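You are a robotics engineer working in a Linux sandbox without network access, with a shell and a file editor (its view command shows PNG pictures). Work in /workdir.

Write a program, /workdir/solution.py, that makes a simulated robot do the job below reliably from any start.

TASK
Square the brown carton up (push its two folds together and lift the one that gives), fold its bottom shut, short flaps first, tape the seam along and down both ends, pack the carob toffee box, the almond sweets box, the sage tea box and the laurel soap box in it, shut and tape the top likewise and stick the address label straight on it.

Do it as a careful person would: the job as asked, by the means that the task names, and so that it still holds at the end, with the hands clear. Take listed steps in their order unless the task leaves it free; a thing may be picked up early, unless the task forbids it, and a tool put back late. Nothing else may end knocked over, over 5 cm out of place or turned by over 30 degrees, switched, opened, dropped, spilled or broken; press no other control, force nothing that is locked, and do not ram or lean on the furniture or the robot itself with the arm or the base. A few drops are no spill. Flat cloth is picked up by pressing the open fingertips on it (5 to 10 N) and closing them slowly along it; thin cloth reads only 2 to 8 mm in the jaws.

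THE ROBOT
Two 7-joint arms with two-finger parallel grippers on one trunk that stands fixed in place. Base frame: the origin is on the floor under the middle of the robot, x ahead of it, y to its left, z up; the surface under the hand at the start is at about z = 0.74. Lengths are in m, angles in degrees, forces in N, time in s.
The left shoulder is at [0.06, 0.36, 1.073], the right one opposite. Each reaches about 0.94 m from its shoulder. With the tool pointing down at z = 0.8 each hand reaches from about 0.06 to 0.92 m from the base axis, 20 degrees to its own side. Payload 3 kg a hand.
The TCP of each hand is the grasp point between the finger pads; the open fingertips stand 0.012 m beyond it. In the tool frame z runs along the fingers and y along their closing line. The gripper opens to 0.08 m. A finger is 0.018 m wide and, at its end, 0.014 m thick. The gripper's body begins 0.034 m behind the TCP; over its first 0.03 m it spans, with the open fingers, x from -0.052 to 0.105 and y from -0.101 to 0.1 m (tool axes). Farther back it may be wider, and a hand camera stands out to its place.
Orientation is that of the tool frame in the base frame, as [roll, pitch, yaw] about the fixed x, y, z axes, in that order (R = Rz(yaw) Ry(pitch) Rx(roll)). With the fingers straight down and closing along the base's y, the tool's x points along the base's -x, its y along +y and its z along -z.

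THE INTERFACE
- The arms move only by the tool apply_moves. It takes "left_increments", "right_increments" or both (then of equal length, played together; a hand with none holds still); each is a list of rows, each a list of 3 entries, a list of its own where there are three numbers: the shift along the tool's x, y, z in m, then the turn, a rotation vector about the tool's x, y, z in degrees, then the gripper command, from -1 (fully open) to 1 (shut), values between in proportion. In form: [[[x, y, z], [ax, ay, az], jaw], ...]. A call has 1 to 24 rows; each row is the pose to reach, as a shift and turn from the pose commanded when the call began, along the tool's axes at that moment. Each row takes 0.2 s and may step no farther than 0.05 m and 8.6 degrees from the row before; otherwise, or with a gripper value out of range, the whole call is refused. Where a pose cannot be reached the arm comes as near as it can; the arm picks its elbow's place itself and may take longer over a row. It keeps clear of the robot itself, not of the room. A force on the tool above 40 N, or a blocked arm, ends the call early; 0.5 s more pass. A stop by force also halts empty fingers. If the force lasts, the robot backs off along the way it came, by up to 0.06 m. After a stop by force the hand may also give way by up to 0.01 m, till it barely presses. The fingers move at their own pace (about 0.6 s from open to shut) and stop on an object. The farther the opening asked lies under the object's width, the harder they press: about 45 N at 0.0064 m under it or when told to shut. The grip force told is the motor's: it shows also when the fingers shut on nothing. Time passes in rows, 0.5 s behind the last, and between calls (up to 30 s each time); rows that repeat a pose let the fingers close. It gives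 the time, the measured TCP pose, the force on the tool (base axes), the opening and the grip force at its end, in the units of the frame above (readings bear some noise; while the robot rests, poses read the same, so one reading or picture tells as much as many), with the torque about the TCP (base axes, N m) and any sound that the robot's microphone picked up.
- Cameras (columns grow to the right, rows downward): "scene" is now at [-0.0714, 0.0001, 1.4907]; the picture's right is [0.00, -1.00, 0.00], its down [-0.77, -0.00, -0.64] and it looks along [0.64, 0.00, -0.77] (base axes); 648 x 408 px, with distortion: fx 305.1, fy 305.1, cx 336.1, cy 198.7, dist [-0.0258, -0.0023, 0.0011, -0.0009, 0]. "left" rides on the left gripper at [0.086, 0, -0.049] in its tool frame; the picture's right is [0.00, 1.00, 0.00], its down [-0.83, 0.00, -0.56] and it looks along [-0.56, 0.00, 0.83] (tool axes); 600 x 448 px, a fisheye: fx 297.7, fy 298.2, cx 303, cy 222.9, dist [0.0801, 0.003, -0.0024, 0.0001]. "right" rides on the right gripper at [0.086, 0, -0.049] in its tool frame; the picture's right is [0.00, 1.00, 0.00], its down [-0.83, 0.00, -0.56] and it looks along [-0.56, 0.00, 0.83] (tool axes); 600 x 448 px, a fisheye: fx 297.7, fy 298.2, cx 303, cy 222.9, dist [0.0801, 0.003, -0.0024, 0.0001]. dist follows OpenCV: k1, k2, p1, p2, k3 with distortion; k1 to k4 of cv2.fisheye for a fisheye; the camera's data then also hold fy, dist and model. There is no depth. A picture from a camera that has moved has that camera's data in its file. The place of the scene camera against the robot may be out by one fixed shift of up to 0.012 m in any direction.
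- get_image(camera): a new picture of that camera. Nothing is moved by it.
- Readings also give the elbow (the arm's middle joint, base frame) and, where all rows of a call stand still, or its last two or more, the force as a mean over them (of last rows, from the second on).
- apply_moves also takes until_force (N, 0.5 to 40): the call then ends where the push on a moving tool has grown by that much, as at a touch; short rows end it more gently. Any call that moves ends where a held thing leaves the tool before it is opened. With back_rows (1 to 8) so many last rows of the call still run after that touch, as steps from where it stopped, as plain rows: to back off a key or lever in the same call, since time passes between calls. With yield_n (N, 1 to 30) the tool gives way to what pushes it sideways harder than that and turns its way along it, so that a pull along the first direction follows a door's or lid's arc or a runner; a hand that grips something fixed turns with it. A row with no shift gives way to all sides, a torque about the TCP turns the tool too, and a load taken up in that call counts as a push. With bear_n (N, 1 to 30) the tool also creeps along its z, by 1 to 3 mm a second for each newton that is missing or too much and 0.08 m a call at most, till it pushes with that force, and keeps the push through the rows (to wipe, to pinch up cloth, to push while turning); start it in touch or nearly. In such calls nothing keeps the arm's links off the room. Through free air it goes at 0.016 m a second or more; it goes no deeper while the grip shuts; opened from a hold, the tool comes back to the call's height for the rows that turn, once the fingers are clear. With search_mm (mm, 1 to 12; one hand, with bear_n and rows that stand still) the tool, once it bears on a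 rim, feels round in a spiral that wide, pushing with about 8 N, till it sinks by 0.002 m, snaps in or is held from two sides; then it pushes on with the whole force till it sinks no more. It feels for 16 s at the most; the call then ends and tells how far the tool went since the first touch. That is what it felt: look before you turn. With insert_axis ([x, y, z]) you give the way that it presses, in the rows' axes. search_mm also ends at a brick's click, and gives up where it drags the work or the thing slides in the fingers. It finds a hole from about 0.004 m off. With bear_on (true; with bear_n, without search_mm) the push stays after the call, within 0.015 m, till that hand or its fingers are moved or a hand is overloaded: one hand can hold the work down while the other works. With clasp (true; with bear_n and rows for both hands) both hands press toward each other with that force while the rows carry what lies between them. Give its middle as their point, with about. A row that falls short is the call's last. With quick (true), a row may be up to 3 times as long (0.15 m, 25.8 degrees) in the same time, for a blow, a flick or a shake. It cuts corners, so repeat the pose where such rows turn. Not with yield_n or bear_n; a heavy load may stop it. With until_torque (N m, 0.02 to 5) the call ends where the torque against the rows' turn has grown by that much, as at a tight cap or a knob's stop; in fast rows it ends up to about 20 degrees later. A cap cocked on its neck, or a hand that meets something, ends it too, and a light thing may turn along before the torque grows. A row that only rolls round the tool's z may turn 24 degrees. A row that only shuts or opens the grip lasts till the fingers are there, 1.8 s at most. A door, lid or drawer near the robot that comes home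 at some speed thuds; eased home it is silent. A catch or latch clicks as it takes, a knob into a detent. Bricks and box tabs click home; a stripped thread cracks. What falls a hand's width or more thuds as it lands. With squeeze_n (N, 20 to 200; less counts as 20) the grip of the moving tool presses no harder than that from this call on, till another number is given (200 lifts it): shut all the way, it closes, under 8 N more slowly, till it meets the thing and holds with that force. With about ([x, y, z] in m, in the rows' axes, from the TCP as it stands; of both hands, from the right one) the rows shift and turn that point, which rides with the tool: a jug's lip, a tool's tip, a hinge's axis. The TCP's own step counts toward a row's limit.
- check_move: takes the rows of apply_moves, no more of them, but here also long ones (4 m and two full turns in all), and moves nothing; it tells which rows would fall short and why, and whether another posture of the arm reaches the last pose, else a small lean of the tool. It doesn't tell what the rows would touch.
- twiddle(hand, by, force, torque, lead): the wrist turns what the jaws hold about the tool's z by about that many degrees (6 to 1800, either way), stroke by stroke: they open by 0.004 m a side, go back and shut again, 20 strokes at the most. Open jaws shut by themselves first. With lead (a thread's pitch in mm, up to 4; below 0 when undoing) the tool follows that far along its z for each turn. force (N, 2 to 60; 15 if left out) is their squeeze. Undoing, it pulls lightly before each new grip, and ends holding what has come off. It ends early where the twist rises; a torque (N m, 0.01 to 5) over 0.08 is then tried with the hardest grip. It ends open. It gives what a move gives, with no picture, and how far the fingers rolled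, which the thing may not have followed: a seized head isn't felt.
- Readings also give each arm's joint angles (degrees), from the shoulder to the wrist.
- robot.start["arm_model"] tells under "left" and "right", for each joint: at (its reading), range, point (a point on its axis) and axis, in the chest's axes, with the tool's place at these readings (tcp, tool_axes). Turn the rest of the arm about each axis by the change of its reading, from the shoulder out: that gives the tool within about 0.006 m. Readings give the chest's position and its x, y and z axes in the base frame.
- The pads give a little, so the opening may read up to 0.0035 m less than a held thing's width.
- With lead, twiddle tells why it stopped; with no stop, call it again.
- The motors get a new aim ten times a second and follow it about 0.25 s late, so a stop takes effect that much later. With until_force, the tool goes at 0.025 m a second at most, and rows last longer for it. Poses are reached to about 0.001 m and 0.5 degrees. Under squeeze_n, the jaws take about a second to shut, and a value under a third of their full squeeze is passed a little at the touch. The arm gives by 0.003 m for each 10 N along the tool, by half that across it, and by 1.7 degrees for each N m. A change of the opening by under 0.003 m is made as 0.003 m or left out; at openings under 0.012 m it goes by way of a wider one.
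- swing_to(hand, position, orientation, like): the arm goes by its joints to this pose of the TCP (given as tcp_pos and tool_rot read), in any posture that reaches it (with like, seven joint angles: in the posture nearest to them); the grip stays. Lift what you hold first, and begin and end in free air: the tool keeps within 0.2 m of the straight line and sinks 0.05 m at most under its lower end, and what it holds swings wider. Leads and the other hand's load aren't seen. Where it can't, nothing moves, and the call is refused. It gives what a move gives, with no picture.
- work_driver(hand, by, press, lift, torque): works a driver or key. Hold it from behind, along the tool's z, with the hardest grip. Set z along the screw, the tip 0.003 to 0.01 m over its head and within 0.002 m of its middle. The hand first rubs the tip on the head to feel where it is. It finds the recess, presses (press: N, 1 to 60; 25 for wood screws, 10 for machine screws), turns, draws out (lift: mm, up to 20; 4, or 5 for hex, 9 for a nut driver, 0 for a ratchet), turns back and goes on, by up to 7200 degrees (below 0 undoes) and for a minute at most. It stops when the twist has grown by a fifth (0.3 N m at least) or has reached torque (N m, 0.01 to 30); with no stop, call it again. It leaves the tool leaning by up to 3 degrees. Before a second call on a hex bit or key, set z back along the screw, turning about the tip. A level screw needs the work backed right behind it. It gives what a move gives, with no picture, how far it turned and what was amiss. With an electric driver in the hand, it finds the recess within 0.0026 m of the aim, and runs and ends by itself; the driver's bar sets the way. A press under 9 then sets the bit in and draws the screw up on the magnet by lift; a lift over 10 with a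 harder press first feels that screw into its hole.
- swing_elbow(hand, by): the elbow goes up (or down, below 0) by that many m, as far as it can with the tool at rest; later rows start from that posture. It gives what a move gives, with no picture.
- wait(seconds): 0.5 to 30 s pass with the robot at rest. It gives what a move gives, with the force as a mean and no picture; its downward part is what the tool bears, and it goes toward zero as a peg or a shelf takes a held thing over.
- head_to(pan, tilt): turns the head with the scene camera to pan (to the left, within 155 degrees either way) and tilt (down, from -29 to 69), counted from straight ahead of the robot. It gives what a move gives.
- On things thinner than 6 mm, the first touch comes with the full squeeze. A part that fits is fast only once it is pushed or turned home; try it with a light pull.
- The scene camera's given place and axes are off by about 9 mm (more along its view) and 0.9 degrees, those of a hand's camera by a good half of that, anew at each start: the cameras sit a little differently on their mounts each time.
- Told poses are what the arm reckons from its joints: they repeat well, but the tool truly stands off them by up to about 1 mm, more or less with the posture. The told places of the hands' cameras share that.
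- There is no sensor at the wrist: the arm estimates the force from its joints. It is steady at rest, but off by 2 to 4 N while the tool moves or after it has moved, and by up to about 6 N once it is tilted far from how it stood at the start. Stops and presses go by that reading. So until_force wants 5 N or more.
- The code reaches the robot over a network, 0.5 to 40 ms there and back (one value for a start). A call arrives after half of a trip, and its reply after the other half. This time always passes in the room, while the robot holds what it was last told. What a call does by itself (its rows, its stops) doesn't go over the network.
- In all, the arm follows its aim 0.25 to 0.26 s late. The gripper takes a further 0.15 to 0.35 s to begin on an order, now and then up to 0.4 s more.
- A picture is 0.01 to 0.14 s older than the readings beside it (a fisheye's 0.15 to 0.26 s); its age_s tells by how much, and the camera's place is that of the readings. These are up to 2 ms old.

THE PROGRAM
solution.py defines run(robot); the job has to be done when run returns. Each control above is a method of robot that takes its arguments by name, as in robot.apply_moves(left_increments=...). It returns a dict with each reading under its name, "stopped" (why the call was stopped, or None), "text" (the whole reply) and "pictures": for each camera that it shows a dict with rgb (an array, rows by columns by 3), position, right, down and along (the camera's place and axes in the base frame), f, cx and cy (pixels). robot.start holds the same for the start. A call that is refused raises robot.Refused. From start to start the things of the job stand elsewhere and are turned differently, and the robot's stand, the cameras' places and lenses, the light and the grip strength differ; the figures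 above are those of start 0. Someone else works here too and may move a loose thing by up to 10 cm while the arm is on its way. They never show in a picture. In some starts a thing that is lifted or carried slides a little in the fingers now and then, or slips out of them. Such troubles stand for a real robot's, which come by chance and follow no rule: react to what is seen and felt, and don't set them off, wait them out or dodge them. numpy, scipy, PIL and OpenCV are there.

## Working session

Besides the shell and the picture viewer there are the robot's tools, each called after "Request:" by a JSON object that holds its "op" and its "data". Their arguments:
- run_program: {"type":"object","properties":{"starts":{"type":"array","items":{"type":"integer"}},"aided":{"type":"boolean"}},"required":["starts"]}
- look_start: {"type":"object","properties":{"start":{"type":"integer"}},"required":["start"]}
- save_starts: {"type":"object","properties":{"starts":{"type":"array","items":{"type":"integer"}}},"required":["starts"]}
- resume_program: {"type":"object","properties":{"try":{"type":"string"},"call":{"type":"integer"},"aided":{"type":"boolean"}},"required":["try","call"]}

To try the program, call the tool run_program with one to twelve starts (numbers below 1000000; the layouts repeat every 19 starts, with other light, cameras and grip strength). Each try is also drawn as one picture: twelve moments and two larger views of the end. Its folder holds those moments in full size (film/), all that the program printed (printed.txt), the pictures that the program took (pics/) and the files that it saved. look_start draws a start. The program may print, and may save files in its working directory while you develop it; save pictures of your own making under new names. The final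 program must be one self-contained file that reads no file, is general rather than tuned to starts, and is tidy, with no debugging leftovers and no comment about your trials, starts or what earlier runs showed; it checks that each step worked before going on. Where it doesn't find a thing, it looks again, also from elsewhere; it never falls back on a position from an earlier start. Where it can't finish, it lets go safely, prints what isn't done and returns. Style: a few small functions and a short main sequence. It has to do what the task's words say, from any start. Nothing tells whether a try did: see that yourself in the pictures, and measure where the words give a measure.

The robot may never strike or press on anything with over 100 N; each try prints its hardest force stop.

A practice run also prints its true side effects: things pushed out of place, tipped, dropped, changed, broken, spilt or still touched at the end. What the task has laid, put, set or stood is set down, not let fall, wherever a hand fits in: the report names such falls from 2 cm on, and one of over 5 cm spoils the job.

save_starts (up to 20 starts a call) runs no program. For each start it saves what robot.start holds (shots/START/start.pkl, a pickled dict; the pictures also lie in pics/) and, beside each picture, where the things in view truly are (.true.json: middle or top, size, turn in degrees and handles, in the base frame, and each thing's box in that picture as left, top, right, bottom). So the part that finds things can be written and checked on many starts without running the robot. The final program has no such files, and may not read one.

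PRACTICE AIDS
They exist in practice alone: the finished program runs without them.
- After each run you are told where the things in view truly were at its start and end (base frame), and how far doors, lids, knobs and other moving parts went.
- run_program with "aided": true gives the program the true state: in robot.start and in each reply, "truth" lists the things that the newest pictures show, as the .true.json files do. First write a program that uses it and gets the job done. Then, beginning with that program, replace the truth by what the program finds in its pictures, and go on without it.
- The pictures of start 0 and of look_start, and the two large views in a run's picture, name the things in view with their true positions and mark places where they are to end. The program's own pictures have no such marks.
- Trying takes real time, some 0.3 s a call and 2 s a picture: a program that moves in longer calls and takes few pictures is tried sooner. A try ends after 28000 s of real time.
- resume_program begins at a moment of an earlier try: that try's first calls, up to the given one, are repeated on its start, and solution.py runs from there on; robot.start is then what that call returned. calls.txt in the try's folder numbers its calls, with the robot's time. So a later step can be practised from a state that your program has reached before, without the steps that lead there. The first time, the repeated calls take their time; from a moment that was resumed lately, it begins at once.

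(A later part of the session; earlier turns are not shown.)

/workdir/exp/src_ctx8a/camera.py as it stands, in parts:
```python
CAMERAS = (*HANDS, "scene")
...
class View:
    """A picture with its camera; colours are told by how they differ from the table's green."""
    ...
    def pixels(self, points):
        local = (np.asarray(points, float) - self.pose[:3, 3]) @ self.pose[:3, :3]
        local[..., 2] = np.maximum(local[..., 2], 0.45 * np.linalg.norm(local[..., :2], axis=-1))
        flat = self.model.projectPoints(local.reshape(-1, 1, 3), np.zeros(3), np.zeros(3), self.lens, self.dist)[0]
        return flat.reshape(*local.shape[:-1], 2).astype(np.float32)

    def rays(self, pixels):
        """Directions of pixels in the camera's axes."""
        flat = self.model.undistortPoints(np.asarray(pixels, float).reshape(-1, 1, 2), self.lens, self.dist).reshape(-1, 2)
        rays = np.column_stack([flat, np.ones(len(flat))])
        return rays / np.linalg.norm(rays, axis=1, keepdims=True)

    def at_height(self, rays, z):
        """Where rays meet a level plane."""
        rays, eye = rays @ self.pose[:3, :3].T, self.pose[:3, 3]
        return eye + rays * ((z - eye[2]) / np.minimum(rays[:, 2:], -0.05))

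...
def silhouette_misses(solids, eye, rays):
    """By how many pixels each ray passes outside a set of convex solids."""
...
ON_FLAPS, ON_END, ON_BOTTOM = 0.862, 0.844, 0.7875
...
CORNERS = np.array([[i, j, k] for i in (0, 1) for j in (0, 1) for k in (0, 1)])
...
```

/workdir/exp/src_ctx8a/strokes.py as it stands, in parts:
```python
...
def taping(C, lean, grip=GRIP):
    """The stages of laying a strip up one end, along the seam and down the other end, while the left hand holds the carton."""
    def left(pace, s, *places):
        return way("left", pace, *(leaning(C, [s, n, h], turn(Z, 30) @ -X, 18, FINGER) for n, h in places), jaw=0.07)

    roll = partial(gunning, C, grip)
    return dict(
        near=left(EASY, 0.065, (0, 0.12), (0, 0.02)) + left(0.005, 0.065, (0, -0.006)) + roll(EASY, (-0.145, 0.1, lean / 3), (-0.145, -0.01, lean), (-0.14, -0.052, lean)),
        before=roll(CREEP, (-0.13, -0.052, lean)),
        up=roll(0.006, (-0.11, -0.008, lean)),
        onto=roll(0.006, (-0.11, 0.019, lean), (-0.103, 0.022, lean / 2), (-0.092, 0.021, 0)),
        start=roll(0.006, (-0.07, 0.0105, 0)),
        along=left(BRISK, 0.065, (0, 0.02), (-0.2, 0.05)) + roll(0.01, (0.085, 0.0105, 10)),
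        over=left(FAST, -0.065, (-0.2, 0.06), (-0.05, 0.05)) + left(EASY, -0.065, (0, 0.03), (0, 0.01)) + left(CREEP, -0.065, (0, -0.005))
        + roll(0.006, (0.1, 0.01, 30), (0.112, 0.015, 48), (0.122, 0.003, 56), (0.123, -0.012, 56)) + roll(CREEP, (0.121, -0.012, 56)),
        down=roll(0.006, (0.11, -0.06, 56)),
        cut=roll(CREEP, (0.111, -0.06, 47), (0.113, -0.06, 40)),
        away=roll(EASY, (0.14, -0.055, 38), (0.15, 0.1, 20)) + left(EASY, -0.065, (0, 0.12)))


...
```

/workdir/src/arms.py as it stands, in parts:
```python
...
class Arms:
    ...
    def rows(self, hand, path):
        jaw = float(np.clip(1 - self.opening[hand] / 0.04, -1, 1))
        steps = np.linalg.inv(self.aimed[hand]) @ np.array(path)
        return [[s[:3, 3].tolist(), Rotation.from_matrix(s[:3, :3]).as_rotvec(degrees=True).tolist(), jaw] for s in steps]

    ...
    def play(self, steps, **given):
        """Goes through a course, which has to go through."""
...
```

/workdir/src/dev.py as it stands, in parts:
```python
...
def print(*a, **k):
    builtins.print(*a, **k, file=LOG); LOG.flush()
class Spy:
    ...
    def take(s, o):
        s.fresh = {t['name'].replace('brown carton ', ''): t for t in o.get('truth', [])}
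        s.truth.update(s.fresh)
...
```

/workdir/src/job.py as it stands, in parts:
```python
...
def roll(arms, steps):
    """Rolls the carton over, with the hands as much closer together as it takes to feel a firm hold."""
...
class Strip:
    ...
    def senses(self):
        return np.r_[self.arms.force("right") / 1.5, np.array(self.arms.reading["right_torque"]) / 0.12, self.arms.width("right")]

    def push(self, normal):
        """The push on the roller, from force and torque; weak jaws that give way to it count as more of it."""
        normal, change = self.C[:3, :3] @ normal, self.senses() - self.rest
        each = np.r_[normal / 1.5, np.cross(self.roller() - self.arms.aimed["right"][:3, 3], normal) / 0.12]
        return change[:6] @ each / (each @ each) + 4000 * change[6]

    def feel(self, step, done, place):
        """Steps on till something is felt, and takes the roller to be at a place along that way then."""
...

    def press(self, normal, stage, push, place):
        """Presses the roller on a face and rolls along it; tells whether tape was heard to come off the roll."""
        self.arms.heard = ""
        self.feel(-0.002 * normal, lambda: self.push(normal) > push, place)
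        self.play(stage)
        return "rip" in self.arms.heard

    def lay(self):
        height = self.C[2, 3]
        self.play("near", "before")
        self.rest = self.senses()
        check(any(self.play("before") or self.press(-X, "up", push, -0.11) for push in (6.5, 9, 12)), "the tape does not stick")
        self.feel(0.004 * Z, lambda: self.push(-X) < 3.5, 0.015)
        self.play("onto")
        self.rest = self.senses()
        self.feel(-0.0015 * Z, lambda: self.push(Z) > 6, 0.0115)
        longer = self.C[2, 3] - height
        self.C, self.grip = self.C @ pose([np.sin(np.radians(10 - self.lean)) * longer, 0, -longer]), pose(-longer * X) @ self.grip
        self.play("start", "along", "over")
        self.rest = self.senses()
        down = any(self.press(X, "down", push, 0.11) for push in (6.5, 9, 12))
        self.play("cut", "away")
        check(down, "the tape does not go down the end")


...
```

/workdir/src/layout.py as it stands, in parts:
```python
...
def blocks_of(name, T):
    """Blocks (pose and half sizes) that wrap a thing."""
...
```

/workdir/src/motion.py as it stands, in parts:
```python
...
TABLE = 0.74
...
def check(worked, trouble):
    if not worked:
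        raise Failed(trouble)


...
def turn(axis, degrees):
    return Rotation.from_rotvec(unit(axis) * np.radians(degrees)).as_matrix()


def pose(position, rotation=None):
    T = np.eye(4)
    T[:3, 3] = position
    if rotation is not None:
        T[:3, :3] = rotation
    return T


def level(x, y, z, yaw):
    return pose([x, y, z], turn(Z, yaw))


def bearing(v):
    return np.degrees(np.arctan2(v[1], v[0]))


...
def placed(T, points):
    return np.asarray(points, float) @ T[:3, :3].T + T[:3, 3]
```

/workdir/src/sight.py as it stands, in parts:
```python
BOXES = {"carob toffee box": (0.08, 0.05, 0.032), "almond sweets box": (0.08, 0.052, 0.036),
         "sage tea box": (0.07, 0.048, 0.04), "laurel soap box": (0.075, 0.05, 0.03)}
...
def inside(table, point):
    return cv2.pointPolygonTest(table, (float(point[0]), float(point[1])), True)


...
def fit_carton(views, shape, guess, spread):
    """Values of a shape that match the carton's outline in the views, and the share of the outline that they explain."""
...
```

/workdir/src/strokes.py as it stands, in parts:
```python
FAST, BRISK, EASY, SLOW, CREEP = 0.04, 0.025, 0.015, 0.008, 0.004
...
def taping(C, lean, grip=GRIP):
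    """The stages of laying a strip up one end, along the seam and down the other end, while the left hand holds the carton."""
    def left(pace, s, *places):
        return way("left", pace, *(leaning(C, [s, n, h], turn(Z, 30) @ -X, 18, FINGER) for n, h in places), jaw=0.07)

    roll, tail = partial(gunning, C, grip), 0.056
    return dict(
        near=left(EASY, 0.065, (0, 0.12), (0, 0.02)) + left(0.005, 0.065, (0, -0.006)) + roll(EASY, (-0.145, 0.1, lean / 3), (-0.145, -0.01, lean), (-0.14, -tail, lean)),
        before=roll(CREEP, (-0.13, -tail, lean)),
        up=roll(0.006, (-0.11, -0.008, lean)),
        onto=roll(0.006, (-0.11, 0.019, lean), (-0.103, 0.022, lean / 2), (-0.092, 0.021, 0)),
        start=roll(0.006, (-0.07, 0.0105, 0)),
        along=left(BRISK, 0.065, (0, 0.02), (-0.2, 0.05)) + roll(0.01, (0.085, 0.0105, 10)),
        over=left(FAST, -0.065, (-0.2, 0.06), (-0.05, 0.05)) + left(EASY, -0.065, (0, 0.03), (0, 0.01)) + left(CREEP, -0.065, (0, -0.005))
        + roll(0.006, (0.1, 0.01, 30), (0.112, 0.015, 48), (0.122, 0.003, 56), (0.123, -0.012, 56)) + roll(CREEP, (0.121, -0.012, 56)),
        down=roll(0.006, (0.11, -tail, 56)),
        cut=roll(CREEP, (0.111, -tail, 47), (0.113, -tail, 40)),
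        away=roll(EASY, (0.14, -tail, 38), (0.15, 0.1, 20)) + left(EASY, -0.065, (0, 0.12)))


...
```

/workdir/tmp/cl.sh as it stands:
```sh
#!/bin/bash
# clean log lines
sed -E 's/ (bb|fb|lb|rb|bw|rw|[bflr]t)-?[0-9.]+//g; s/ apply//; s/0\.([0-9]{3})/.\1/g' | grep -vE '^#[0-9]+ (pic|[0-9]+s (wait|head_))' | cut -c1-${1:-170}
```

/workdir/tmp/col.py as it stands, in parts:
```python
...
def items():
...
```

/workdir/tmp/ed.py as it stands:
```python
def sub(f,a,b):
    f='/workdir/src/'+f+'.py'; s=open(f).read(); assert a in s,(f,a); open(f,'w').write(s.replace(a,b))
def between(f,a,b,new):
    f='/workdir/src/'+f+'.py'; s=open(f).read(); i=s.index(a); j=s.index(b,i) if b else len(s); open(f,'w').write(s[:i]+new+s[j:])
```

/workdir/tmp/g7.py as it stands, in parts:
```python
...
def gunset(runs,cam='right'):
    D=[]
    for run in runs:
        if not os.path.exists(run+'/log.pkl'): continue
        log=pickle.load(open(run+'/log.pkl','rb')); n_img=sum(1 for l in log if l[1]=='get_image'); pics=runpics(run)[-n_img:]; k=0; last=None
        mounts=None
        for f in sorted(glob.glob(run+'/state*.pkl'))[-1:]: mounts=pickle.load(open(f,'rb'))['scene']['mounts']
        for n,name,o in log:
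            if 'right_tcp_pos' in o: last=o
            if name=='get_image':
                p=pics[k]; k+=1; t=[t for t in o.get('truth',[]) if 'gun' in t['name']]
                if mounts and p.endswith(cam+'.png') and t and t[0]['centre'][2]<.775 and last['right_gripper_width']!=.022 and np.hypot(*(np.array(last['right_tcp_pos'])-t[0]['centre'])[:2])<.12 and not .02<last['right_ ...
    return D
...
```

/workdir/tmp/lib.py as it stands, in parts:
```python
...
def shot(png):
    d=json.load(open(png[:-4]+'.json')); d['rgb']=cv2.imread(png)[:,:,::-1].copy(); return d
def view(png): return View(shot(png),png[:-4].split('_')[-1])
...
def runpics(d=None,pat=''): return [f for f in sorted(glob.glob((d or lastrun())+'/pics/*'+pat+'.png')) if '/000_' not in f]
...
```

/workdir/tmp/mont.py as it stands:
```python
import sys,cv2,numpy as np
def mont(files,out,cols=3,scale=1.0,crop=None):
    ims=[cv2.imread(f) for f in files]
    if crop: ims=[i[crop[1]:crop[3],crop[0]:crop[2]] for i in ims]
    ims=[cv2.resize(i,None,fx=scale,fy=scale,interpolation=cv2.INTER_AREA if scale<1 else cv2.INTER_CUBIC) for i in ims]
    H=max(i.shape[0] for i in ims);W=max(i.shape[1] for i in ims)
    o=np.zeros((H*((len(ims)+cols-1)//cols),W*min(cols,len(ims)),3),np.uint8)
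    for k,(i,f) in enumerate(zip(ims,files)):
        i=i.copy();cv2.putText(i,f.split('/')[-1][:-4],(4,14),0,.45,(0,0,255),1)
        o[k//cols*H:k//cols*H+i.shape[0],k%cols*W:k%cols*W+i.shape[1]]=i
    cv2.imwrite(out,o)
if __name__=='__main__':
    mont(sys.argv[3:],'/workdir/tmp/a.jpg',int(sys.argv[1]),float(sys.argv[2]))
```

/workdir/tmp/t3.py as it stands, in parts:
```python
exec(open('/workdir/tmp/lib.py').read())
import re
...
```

View /workdir/tmp/a.jpg

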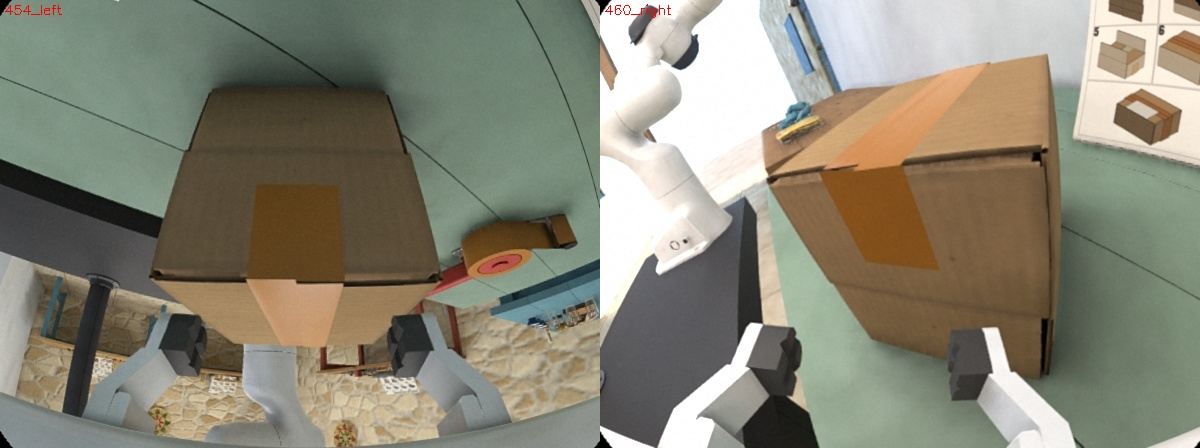

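```bash
cd /workdir
python3 - <<'E'
exec(open('/workdir/tmp/ed.py').read())
sub('strokes','    roll, tail = partial(gunning, C, grip), 0.056\n','    roll = partial(gunning, C, grip)\n')
sub('strokes','(-0.14, -tail, lean)),','(-0.14, -0.052, lean)),')
sub('strokes','''        before=roll(CREEP, (-0.13, -tail, lean)),
        up=roll(0.006, (-0.11, -0.008, lean)),
''','''        before=roll(CREEP, (-0.13, -0.052, lean)),
        up=roll(0.003, (-0.11, -0.026, lean)),
        rim=roll(0.006, (-0.11, -0.008, lean)),
''')
sub('strokes','down=roll(0.006, (0.11, -tail, 56)),','down=roll(0.003, (0.11, -0.04, 56)),')
sub('strokes','roll(CREEP, (0.111, -tail, 47), (0.113, -tail, 40))','roll(CREEP, (0.11, -0.056, 56), (0.111, -0.056, 47), (0.113, -0.056, 40))')
sub('strokes','(0.14, -tail, 38)','(0.14, -0.052, 38)')
between('job','    def press(self, normal','        self.feel(0.004 * Z','''    def press(self, normal, stage):
        """Presses the roller on an end and rolls along that, then presses harder till tape is heard to come off the roll."""
        self.rest = self.senses()
        self.feel(-0.002 * normal, lambda: self.push(normal) > 6.5, 0.11 * normal)
        self.arms.heard = ""
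        self.play(stage)
        if "rip" not in self.arms.heard:
            self.feel(-0.002 * normal, lambda: "rip" in self.arms.heard or self.push(normal) > 12, 0.11 * normal)
        return "rip" in self.arms.heard

    def lay(self):
        height = self.C[2, 3]
        self.play("near", "before")
        check(self.press(-X, "up"), "the tape does not stick")
        self.play("rim")
''')
sub('job','''        self.rest = self.senses()
        down = any(self.press(X, "down", push, 0.11) for push in (6.5, 9, 12))
''','''        down = self.press(X, "down")
''')
E
d=runs/067_start0; grep "bench" $d/log.txt; awk '/STEP 7/,/END/' $d/log.txt | tmp/cl.sh 200 | grep -v "push" | head -48 | cut -c1-210
```

```text
  bench (0.480,-0.240,-161) lean -32 of -32 19s
STEP 7 tape call 279 t 465.1
#280 470s R[.565 -.674 .943] F[-1.0 1.2 3.4] w12
  ready 0 / 1 3.45 l0r0 0s
  note tape g (.544,-.633,-8) err[-1 2] -0.5
  NOT POISED []
#283 472s R[.567 -.653 .943] F[-1.2 -0.1 1.6] w12
  ready 0 / 1 3.45 l0r0 0s
  note tape g (.544,-.633,-8) err[-1 2] -0.2
#286 475s R[.507 -.644 .863] F[-1.2 -0.4 2.0] w60
#287 476s R[.507 -.644 .823] F[0.6 1.0 2.7] w60
#288 478s R[.507 -.645 .773] F[-1.5 1.0 4.7] w60
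#289 480s R[.507 -.645 .773] F[-2.1 1.3 3.7] w22
#290 481s R[.507 -.644 .813] F[0.0 1.0 -4.5] w22
#291 484s R[.508 -.644 .970] F[-0.4 0.7 -3.9] w22
#292 489s R[.509 -.644 1.214] F[-1.1 1.4 -3.7] w22
  enter right False dq  [ -2  32  -2  81  90 115  78]
#293 495s L[.479 .073 1.137] F[1.0 1.2 -0.4] w12
#294 500s L[.518 .400 1.137] F[1.0 0.9 -0.6] w12 
#295 504s R[.522 -.400 1.213] F[-1.6 0.8 -3.3] w22
  WITHDRAW ['3.48 l0r0', '3.02 r2l0'] [0.79, 0.79, 0.4]
#296 506s R[.522 -.400 1.214] F[-2.0 1.0 -2.9] w22
  enter right False dq  [ -2  32  -2  81  90 115  78]
#297 508s L[.468 .339 1.157] F[0.6 2.0 -1.0] w12
#298 510s R[.472 -.340 1.234] F[-0.6 1.1 -3.5] w22
  WITHDRAW ['3.48 l0r0', '3.02 r2l0', '3.01 r2l0'] [0.79, 0.79, 0.4]
#299 512s R[.472 -.339 1.234] F[-0.6 1.3 -3.4] w22
#300 517s swing R[.692 -.175 1.214] F[-4.3 -0.1 -4.1] w22
#301 518s R[.691 -.174 1.176] F[-1.9 -2.4 -1.0] w22
  enter right True dq [ 1  1 -1  0  1  1  0] [ 14  34 -24  82 100 122  79]
#302 523s L[.447 -.010 1.091] F[0.3 0.8 -0.6] w12
#303 527s L[.431 -.272 1.042] F[0.9 1.9 0.0] w12
  ready 0 / 1 2.93 r2l0 5s
  grip [-35 17 -1] ry-12 true [-36 17 -1] ry-9
#309 535s L[.472 .035 1.106] F[0.3 0.1 0.1] w12 lw87.6
#310 541s L[.519 .386 1.136] F[0.3 0.4 0.6] w12 lw87.6
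#311 541s L[.522 .400 1.137] F[-0.2 0.1 0.2] w12 lw87.6
#312 546s R[.519 -.399 1.212] F[-2.3 -0.4 -1.7] w22 lw87.6
  WITHDRAW [] [0.81, 0.68, 0.53]
#316 549s L[.521 .400 1.137] F[0.6 -0.1 -0.1] w12 lw87.6
#317 550s R[.519 -.399 1.212] F[-2.2 -0.6 -1.9] w22 lw87.6
  WITHDRAW [] [0.77, 0.71, 0.43]
  FAILED the carton does not look as it should tape:1566 at_carton:1278 approach:1272 <lambda>:1278 look:1254 [] [0.37, 0.77, 0.71, 0.43]
the carton does not look as it should
#318 552s L[.522 .400 1.137] F[0.6 0.0 -0.1] w30 lw87.6
#319 553s R[.519 -.399 1.212] F[-2.3 -0.6 -1.9] w22 lw87.6
#321 559s R[.506 -.644 .970] F[0.8 2.7 -2.5] w22
  ready 0 / 1 3.50 l0r0 0s
#323 563s R[.509 -.645 .812] F[-1.2 1.2 -3.6] w22 lw87.6
```

```bash
cd /workdir && d=runs/067_start0; grep "look" $d/log.txt | tail -7 | cut -c1-150; grep -n "fell short" $d/log.txt | head -2 | cut -c1-200; grep -B4 -A3 "FAILED a move" $d/log.txt | tmp/cl.sh 330 | head -12; k=$(python3 - <<'E'
import pickle,glob
log=pickle.load(open('/workdir/runs/067_start0/log.pkl','rb')); fs=[f for f in sorted(glob.glob('/workdir/runs/067_start0/pics/*.png')) if '/000_' not in f]
ns=[l[0] for l in log if l[1]=='get_image']; print(' '.join(f for n,f in zip(ns,fs) if n in (306,307,308,313,314,315)))
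E
); python3 tmp/mont.py 3 0.7 $k
```

```text
  look bottom (0.493,-0.249,-159) [86 23 87 38 17] sh0.61 err[-10 -6] yaw-1.5 tilt90 bb50 fb41 lb88 lw88 rb89 4s
  FAILED the carton does not look as it should tape:1566 at_carton:1278 approach:1272 <lambda>:1278 look:1254 [] [0.39, 0.82, 0.7, 0.59]
the carton does not look as it should
  look bottom (0.493,-0.249,-158) [87 33 87 39 19] sh0.64 err[-13 -6] yaw-3.2 tilt90 bb50 fb41 lb88 lw88 rb89 2s
  look bottom (0.493,-0.251,-157) [87 29 87 40 17] sh0.66 err[-14 -7] yaw-4.2 tilt90 bb50 fb41 lb88 lw88 rb89 2s
  look bottom (0.489,-0.251,-155) [90 29 87 39 -1] sh0.63 err[-20 -5] yaw-6.0 tilt90 bb50 fb41 lb88 lw88 rb89 2s
  look bottom (0.490,-0.250,-155) [88 29 87 39  0] sh0.64 err[-19 -4] yaw-6.0 tilt90 bb50 fb41 lb88 lw88 rb89 2s
122:  FAILED a move was stopped (fell short) run:1735 insist:1327 lay_out:1424 work:1392 play:301 ['3.32 l0r0'] [0.86, 0.81, 0.86, 0.77]
123:a move was stopped (fell short)
#77 144s L[.548 -.222 .764] F[-1.5 2.7 8.0] w30 R[.509 -.378 .765] F[-6.4 0.1 18.2] w30 lw2.0
#78 146s L[.468 -.261 .764] F[3.7 2.9 6.0] w30 R[.509 -.416 .765] F[2.5 5.5 13.9] w30 lw2.0
#79 147s L[.466 -.261 .789] F[0.9 0.3 -0.7] w30 R[.506 -.418 .789] F[-0.7 1.3 0.9] w30 lw2.0
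#80 149s L[.467 -.261 .870] F[0.1 0.5 -0.5] w30 R[.506 -.417 .898] F[-0.9 1.6 2.3] w30 lw2.0 left hand out of reach, approached as far as the arm can: row 3 (row 3: the arm would meet the other arm; short by .029 m and 0.0
  FAILED a move was stopped (fell short) run:1735 insist:1327 lay_out:1424 work:1392 play:301 ['3.32 l0r0'] [0.86, 0.81, 0.86, 0.77]
a move was stopped (fell short)
#81 151s L[.466 -.259 .908] F[0.2 -0.2 -0.3] w30 lw2.0 left hand out of reach, approached as far as the arm can: row 6 (row 6: the arm would meet the other arm; short by .005 m and 0.0
#82 154s R[.507 -.421 1.009] F[-0.2 1.6 1.4] w30 lw2.0
```

View /workdir/tmp/a.jpg

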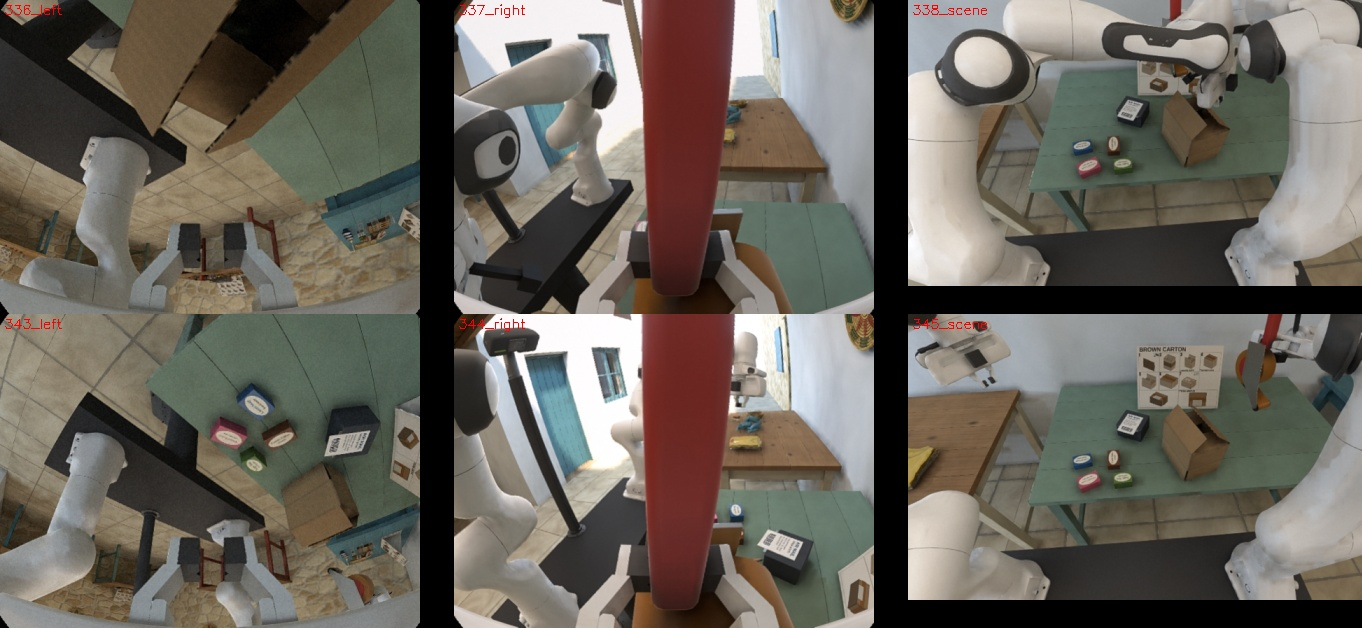

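```bash
cd /workdir && cat > tmp/looks.py <<'E'
exec(open('/workdir/tmp/lib.py').read())
import re
BOTTOM_UP, TOP_UP = partial(standing, ON_FLAPS, 0), partial(standing, ON_BOTTOM, 90)
SH={'lying':lying,'bottom':BOTTOM_UP,'top':TOP_UP,'end':on_end}
def looks(run):
    """each triple of pictures left,right,scene with truth and the state before"""
    d='/workdir/runs/'+run; log=pickle.load(open(d+'/log.pkl','rb')); ns=[l[0] for l in log if l[1]=='get_image']; fs=runpics(d)[-len(ns):]; pic=dict(zip(ns,fs))
    states=[pickle.load(open(f,'rb')) for f in sorted(glob.glob(d+'/state*.pkl'))]; T={}; tr={}
    for n,name,o in log:
        T={**T,**{t['name'].replace('brown carton ',''):t for t in o.get('truth',[])}}; tr[n]=T
    out=[]
    for n in ns:
        if all(n+k in pic and pic[n+k].endswith(c+'.png') for k,c in enumerate(CAMERAS)):
            st=[s for s in states if s['call']<=n]
            if st and st[-1]['k']>=2: out.append(dict(run=run,n=n,files=[pic[n+k] for k in range(3)],truth=tr[n+2],state=st[-1],next=([s for s in states if s['call']>n] or st[-1:])[0]))
    return out
def views_of(l): return [View(shot(f),c,l['state']['scene']['mounts'][c]) for f,c in zip(l['files'],CAMERAS)]
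def draw(views,solids,rays=None):
    ims=[]
    for k,v in enumerate(views):
        im=np.ascontiguousarray(v.rgb[:,:,::-1].astype(np.uint8)); r=v.card if rays is None else rays[k]
        for s in solids:
            for i in range(8):
                for b in (1,2,4):
                    if not i&b: cv2.polylines(im,[v.pixels(np.linspace(s[i],s[i|b],8)).round().astype(np.int32)],False,(255,200,0),1)
        if len(r):
            m=silhouette_misses(solids,v.pose,r)
            for p,x in zip(v.pixels(v.pose[:3,3]+r@v.pose[:3,:3].T),m): cv2.circle(im,tuple(p.round().astype(int)),1,(0,255,0) if abs(x)<2 else (0,0,255),-1)
        ims.append(cv2.resize(im,(600,448)))
    return np.hstack(ims)
E
cat > tmp/v1.py <<'E'
exec(open('/workdir/tmp/looks.py').read())
L=[l for l in looks('067_start0') if l['n'] in (306,313)]; rows=[]
for l in L:
    V=views_of(l); C=l['state']['scene']['carton']; g=np.r_[C[:2,3],bearing(C[:,0]),90,44,86,44,86]
    vals,sh=fit_carton(V,BOTTOM_UP,g,[0.03, 0.03, 8, 10, 15, 15, 15, 15]); print(vals,sh,g)
    around=[view.card[np.hypot(*(view.at_height(view.card, TABLE + 0.05)[:, :2] - g[:2]).T) < 0.33] for view in V]
    rows.append(draw(V,BOTTOM_UP(*vals),around))
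cv2.imwrite('tmp/a.jpg',cv2.resize(np.vstack(rows),None,fx=.85,fy=.85))
E
python3 tmp/v1.py
```

```text
[   0.4889   -0.2441 -159.6417   84.2326   40.0503   86.       35.1041   83.3772] 0.41020408163265304 [   0.4941   -0.2449 -159.3859   90.       44.       86.       44.       86.    ]
[   0.5006   -0.2445 -152.3757   91.6892   40.5419   86.       38.4369   87.6347] 0.42572062084257206 [   0.4941   -0.2449 -159.3859   90.       44.       86.       44.       86.    ]
```

View /workdir/tmp/a.jpg

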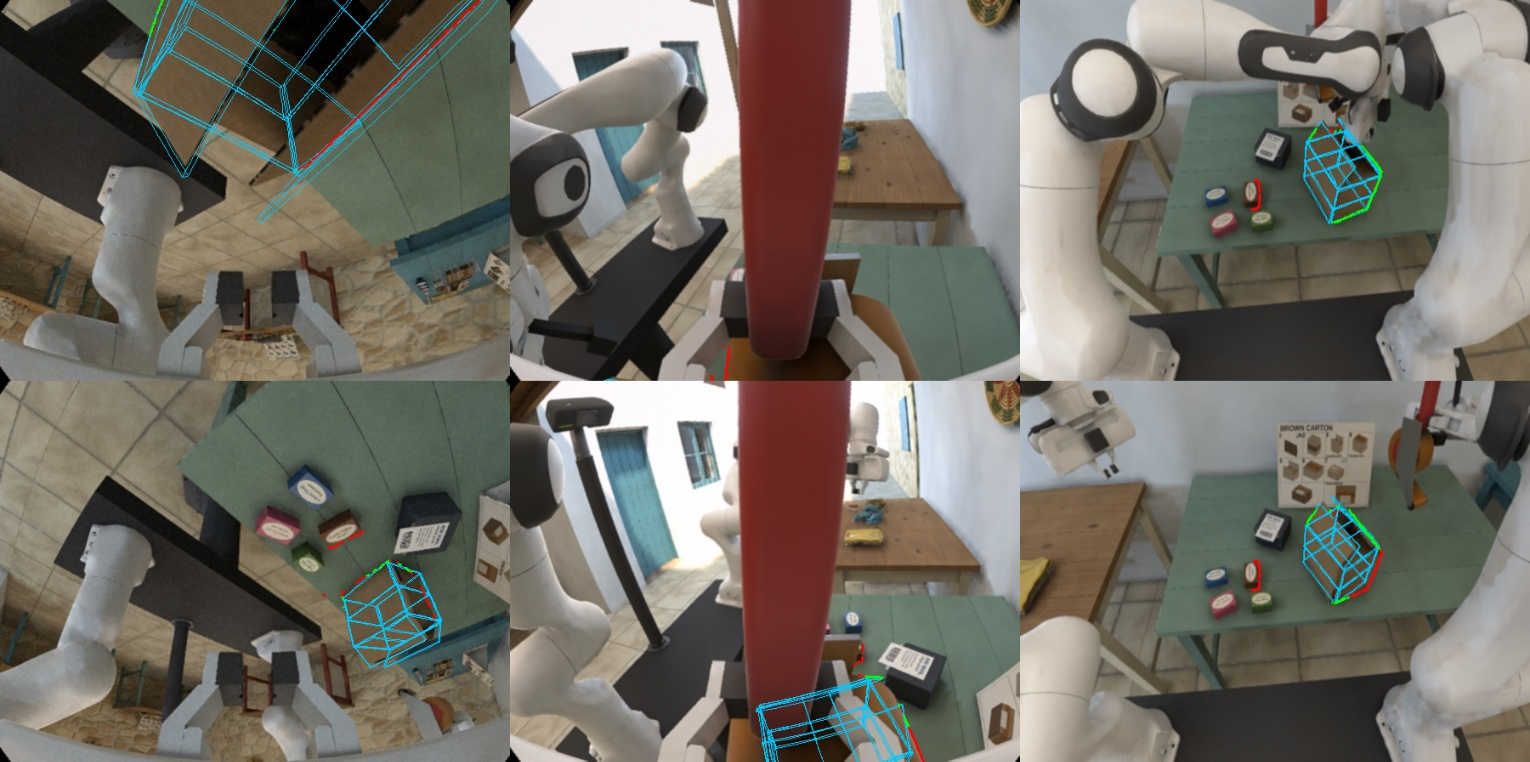

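```bash
cd /workdir && cat > tmp/mkset.py <<'E'
exec(open('/workdir/tmp/looks.py').read())
def true_state(l):
    T=l['truth']; k=l['state']['k']; c=T['brown carton']; ins=T.get('inside')
    now=lambda n,d=0: T[n]['now'] if n in T else d
    sq=now('left wall',None)
    if c['tilt']<20:
        return 'lying',np.r_[c['centre'][:2],c['yaw'],sq]
    z=c['centre'][2]
    if abs(z-.861)<.006: part='bottom'
    elif abs(z-.787)<.006: part='top'
    else: return None,None
    if 'back wall' not in T: return None,None
    mid=(np.array(c['centre'][:2])+T['back wall']['centre'][:2])/2; yaw=c['yaw']; yaw=yaw if np.cos(np.radians(yaw-l['yaw0']))>0 else yaw+180
    yaw=(yaw+180)%360-180
    F=level(*mid,0,yaw); fl={}
    for n,t in T.items():
        if n.endswith(part+' flap'):
            p=placed(np.linalg.inv(F),t['pivot']); fl[(0 if p[1]>0 else 2) if n.split()[0] in('front','back') else (1 if p[0]>0 else 3)]=t['now']
    return part,np.r_[mid,yaw,sq,[fl.get(i,np.nan) for i in range(4)]]
out=[]
for run in sys.argv[1:]:
    lines=open('runs/'+run+'/log.txt').read().split('\n'); est={}; last=0
    for s in lines:
        m=re.match(r'#(\d+) ',s)
        if m: last=int(m[1])
        m=re.match(r'  look (\w+) \((.*),(.*),(.*)\) \[(.*?)\] sh',s)
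        if m: est[last-2]=(m[1],np.r_[float(m[2]),float(m[3]),float(m[4]),np.array(m[5].split(),float)])
    prev=None
    for l in looks(run):
        e=est.get(l['n']); prev=e or prev
        if prev is None: continue
        l['yaw0']=prev[1][2]; l['est']=e; sh,tv=true_state(l)
        if sh is None: continue
        log=None
        l['shape'],l['true']=sh,tv; l['k']=l['state']['k']; T=l['truth']
        l['things']={}
        for name in (*BOXES,'red tape gun'):
            if name in T: t=T[name]; l['things'][name]=level(*t['centre'][:2],t['foot_top_z'][1] if name in BOXES else t['centre'][2],t['yaw'])
        l['scene']={k:l['state']['scene'][k] for k in ('mounts','table','places')}; del l['state'],l['next'],l['truth']; out.append(l)
pickle.dump(out,open('tmp/set.pkl','wb')); print(len(out))
for l in out[:400:12]: print(l['run'],l['n'],l['k'],l['shape'],l['true'].round(3),l['est'] and l['est'][1])
E
python3 tmp/mkset.py 067_start{0,3,5,13,2,7,10,4} 072_start5 | cut -c1-200; sed -n 118,145p src/camera.py
```

```text
209
067_start0 72 2 lying [   0.557   -0.233 -113.       2.   ] [   0.558   -0.232 -113.       1.   ]
067_start0 177 3 bottom [  0.478  -0.264 -84.     87.5     0.     -0.      0.2     0.   ] [  0.478  -0.264 -83.     87.    -13.     -1.    -17.      0.   ]
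067_start0 261 5 bottom [   0.481   -0.238 -159.      87.2    -44.8     53.4    -45.4     53.8  ] [   0.479   -0.238 -160.      88.     -40.      56.     -44.      59.   ]
067_start0 431 7 bottom [   0.496   -0.242 -161.      87.6     49.6     88.6     41.4     88.4  ] [   0.493   -0.249 -159.      86.      23.      87.      38.      17.   ]
067_start3 124 2 lying [  0.405  -0.175 -90.      2.   ] [  0.405  -0.174 -90.      2.   ]
067_start5 155 3 lying [  0.418  -0.131 -78.      2.   ] [  0.417  -0.13  -78.      2.   ]
067_start5 253 5 bottom [   0.418   -0.176 -144.      88.8    -45.3     29.9    -45.5     29.3  ] [   0.417   -0.177 -144.      89.     -44.      35.     -44.      29.   ]
067_start13 138 3 lying [  0.462  -0.178 -84.     73.7  ] None
067_start13 228 6 bottom [   0.422   -0.218 -142.      88.3    -45.1     54.4    -45.3     53.5  ] [   0.423   -0.217 -142.      87.     -47.      43.     -43.      48.   ]
067_start2 189 3 lying [  0.338  -0.105 -81.     53.7  ] [  0.334  -0.107 -81.     54.   ]
067_start2 288 5 bottom [   0.397   -0.18  -140.      89.1    -44.8     54.5    -45.3     53.9  ] [   0.396   -0.181 -139.      88.     -39.      62.     -40.      56.   ]
067_start7 141 3 lying [  0.461  -0.174 -85.     23.4  ] [  0.459  -0.173 -86.     24.   ]
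067_start7 232 6 bottom [   0.46    -0.175 -142.      87.3    -45.1     54.1    -45.2     53.4  ] [   0.458   -0.173 -142.      88.     -42.      57.     -46.      52.   ]
067_start10 222 3 bottom [  0.43   -0.133 -66.     75.7     0.5     1.4     0.3     0.7  ] [  0.43   -0.132 -67.     77.      0.     -1.      3.     -5.   ]
067_start10 358 7 bottom [   0.467   -0.17  -153.      87.6     90.3     90.      90.3     90.   ] [   0.465   -0.171 -153.      89.      87.      90.      91.      90.   ]
067_start4 180 4 bottom [   0.42   -0.18 -143.     88.7     0.      0.      0.1     0.  ] [   0.421   -0.18  -142.      89.      -2.     -12.      -2.       0.   ]
067_start4 412 9 top [   0.266   -0.284 -150.      87.4      0.5      1.       1.3      0.1  ] None
072_start5 175 13 top [   0.412   -0.176 -144.      87.5     48.9     88.5     43.8     88.7  ] [   0.411   -0.176 -144.      92.      48.      87.      49.      86.   ]
def panels(T, square, upper=(0, 0, 0, 0), lower=0):
    """Corners of the carton's walls and flaps, about the middle of its tube; flaps count from the side -y on, leftward."""
    sides = np.array([0.2 * X, 0.15 * turn(Z, square) @ X])
    start, solids = -sides.sum(0) / 2, []
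    for k, side in enumerate([*sides, *-sides]):
        along, half = unit(side), 0.0455 - 0.004 * (k % 2)
        out = np.array([along[1], -along[0], 0])
        solids.append(start - 0.001 * along - half * Z + CORNERS @ [side + 0.002 * along, CARD * out, 2 * half * Z])
        for up, angle in ((Z, np.radians(upper[k])), (-Z, np.radians(lower))):
            way, face = up * np.cos(angle) - out * np.sin(angle), out * np.cos(angle) + up * np.sin(angle)
            solids.append(start + 0.002 * along + half * up + CORNERS @ [side - 0.004 * along, CARD * face, (FLAP + 0.0015) * way])
        start = start + side
    return np.array(solids) @ T[:3, :3].T + T[:3, 3]


def lying(x, y, yaw, square):
    """The carton's panels while it lies on a long wall, whose middle and heading are given."""
    middle = 0.075 * np.array([np.cos(np.radians(square)), 0, np.sin(np.radians(square))])
    return panels(level(x, y, TABLE + CARD, yaw) @ pose(middle, turn(X, 90)), square)


def standing(z, lower, x, y, yaw, square, *upper):
    """The carton's panels while its middle is at a height and its lower flaps are at an angle."""
    return panels(level(x, y, z, yaw), square, upper, lower)


def on_end(x, y, yaw):
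    return panels(level(x, y, ON_END, yaw) @ pose([0, 0, 0], turn(Y, -90)), 90, (90,) * 4)
```

```bash
cd /workdir && sed -i 's/(0 if p\[1\]>0 else 2)/(2 if p[1]>0 else 0)/' tmp/mkset.py && python3 tmp/mkset.py 067_start{0,3,5,13,2,7,10,4} 072_start5 | head -1 && cat > tmp/ev.py <<'E'
exec(open('/workdir/tmp/looks.py').read())
import multiprocessing as mp
S=[l for l in pickle.load(open('/workdir/tmp/set.pkl','rb')) if not (l['k']==9 and l['run'].startswith('067'))]
SPREAD = [0.03, 0.03, 8, 10, 15, 15, 15, 15]
def vs(l): return [View(shot(f),c,l['scene']['mounts'][c]) for f,c in zip(l['files'],CAMERAS)]
def blocks(l):
    B={n:blocks_of(n,l['scene']['places'][n]) for n in ('label','leaflet') if n in l['scene']['places']}
    for n,T in l['things'].items():
        if n in BOXES and not (l['k']>=12): B[n]=blocks_of(n,T)
        elif n not in BOXES and T[2,3]<.775: B['tape gun']=blocks_of('tape gun',T)
    return B
def held(l): return 'red tape gun' in l['things'] and l['things']['red tape gun'][2,3]>.775
def guess(l):
    r=np.random.default_rng(l['n']); t=np.nan_to_num(l['true'],nan=88); return t+r.normal(size=len(t))*np.r_[.006,.006,2,1.5,4,4,4,4][:len(t)]
def error(l,v):
    t=l['true']; d=(v[:2]-t[:2])@turn(Z,t[2])[:2,:2]*1000; return np.r_[d,(v[2]-t[2]+90)%180-90]
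def base(l): return fit_carton(vs(l),SH[l['shape']],guess(l),SPREAD[:len(l['true'])])
def score(f,show=8):
    with mp.Pool(2) as p: R=p.map(f,S,4)
    E=np.array([error(l,r[0]) for l,r in zip(S,R)]); sh=np.array([r[1] for r in R]); K=np.array([l['k'] for l in S])
    for name,m in (('flat',(K<=3)&[l['shape']=='lying' and l['true'][3]<10 for l in S]),('lying',np.array([l['shape']=='lying' and l['true'][3]>=10 for l in S])),('bottom',(K<7)&[l['shape']=='bottom' for l in S]),('tape',(K==7)|(K==14)),('top',(K>=10)&(K!=14))):
        print('%-6s n%d mean'%(name,m.sum()),E[m].mean(0).round(1),'sd',E[m].std(0).round(1),'max',np.abs(E[m]).max(0).round(1),'share',np.percentile(sh[m],[0,10,50]).round(2))
    bad=np.argsort(-np.maximum(np.hypot(*E[:,:2].T)/5,np.abs(E[:,2])/2.5))[:show]
    print('worst',[(int(i),S[i]['run'][4:],S[i]['k'],*E[i].round().astype(int).tolist(),round(float(sh[i]),2)) for i in bad]); print('low',[(int(i),S[i]['run'][4:],S[i]['k'],round(float(sh[i]),2)) for i in np.argsort(sh)[:6]])
    return R
if __name__=='__main__': score(base)
E
time OMP_NUM_THREADS=1 python3 tmp/ev.py
```

```text
209
flat   n28 mean [0.7 0.  0.6] sd [4.9 0.7 2.7] max [25.8  1.3 14.5] share [0.1  0.7  0.85]
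lying  n42 mean [ 0.1 -0.9 -0.2] sd [3.8 1.7 0.5] max [18.8  4.2  1.9] share [0.52 0.62 0.87]
bottom n82 mean [0.4 0.1 0.2] sd [1.4 1.5 0.7] max [4.5 3.8 2.7] share [0.51 0.65 0.82]
tape   n35 mean [3.5 1.7 0.7] sd [2.9 4.6 2. ] max [ 7.8 13.8  9.2] share [0.36 0.53 0.65]
top    n12 mean [ 0.8 -0.3  0.3] sd [0.7 0.6 0.3] max [2.1 1.2 0.8] share [0.77 0.83 0.86]
worst [(124, 'start7', 2, 26, 0, 14, 0.1), (83, 'start13', 3, 19, -2, 0, 0.52), (30, 'start0', 7, 5, 3, 9, 0.6), (40, 'start0', 7, 4, 14, 1, 0.54), (44, 'start0', 7, 5, 10, 1, 0.6), (42, 'start0', 7, 5, 10, 0, 0.63), (38, 'start0', 7, 4, 6, 6, 0.62), (28, 'start0', 7, -2, 11, 4, 0.36)]
low [(124, 'start7', 2, 0.1), (28, 'start0', 7, 0.36), (33, 'start0', 7, 0.43), (31, 'start0', 7, 0.44), (23, 'start0', 5, 0.51), (83, 'start13', 3, 0.52)]
real	0m55.501s
user	1m24.768s
sys	0m4.267s
```

```bash
cd /workdir && cat > tmp/ev2.py <<'E'
exec(open('/workdir/tmp/ev.py').read().replace("if __name__=='__main__': score(base)",""))
def sift(view,table,blocks):
    solids=np.array([placed(place,(2*CORNERS-1)*half) for place,half in blocks])
    keep=(silhouette_misses(solids,view.pose,view.card)>4)&np.array([inside(table,p)>0.02 for p in view.at_height(view.card,TABLE)],bool) if len(view.card) else []
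    view.card=view.card[keep]; return view
def prep(l):
    V=[v for v in vs(l) if not (held(l) and v.camera=='right')]
    return [sift(v,l['scene']['table'],sum(blocks(l).values(),[])) for v in V]
def f2(l): return fit_carton(prep(l),SH[l['shape']],guess(l),SPREAD[:len(l['true'])])
def show(ids,f=f2):
    rows=[]
    for i in ids:
        l=S[i]; V=prep(l); v,sh=f(l); print(i,l['true'].round(3),v.round(3),sh); im=draw(V,SH[l['shape']](*v)); rows.append(np.hstack([im,np.zeros((448,1800-im.shape[1],3),np.uint8)]))
    cv2.imwrite('tmp/a.jpg',cv2.resize(np.vstack(rows),None,fx=.8,fy=.8))
if __name__=='__main__':
    if len(sys.argv)>1: show(list(map(int,sys.argv[1:])))
    else: score(f2)
E
OMP_NUM_THREADS=1 python3 tmp/ev2.py
```

```text
flat   n28 mean [0.7 0.  0.6] sd [4.8 0.8 2.7] max [24.8  1.7 14.4] share [0.1  0.76 0.87]
lying  n42 mean [ 0.1 -1.  -0.2] sd [4.2 1.9 0.5] max [20.   5.   1.9] share [0.61 0.73 0.89]
bottom n82 mean [0.4 0.1 0.2] sd [1.5 1.5 0.7] max [4.5 4.4 2.7] share [0.58 0.73 0.86]
tape   n35 mean [3.5 2.3 0.2] sd [2.5 4.8 0.7] max [ 7.8 10.   1.7] share [0.49 0.73 0.89]
top    n12 mean [ 1.  -0.3  0.3] sd [0.5 0.6 0.3] max [2.1 1.2 0.9] share [0.8  0.86 0.93]
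worst [(124, 'start7', 2, 25, -1, 14, 0.1), (83, 'start13', 3, 20, -2, 0, 0.95), (9, 'start0', 3, -12, 1, 0, 0.75), (34, 'start0', 7, 5, 10, 1, 0.89), (40, 'start0', 7, 4, 10, 1, 0.89), (28, 'start0', 7, 4, 10, 1, 0.89), (30, 'start0', 7, 4, 10, 1, 0.89), (36, 'start0', 7, 4, 10, 1, 0.89)]
low [(124, 'start7', 2, 0.1), (33, 'start0', 7, 0.49), (31, 'start0', 7, 0.5), (23, 'start0', 5, 0.58), (6, 'start0', 3, 0.61), (32, 'start0', 7, 0.64)]
```

```bash
cd /workdir && OMP_NUM_THREADS=1 python3 tmp/ev2.py 34 83 9 23
```

```text
34 [   0.496   -0.242 -161.      87.6     41.4     88.6     49.6     88.4  ] [   0.494   -0.253 -160.317   87.429   29.386   89.253   45.14    85.333] 0.8923076923076924
83 [  0.462  -0.178 -84.     73.7  ] [  0.462  -0.198 -84.446  81.375] 0.9455645161290323
9 [  0.481  -0.266 -85.     72.8  ] [  0.481  -0.254 -84.918  69.457] 0.7450980392156863
23 [   0.481   -0.238 -159.      87.2    -45.4     53.4    -44.8     53.8  ] [   0.482   -0.24  -159.091   87.608  -41.144   49.562  -31.921   63.749] 0.5845864661654135
```

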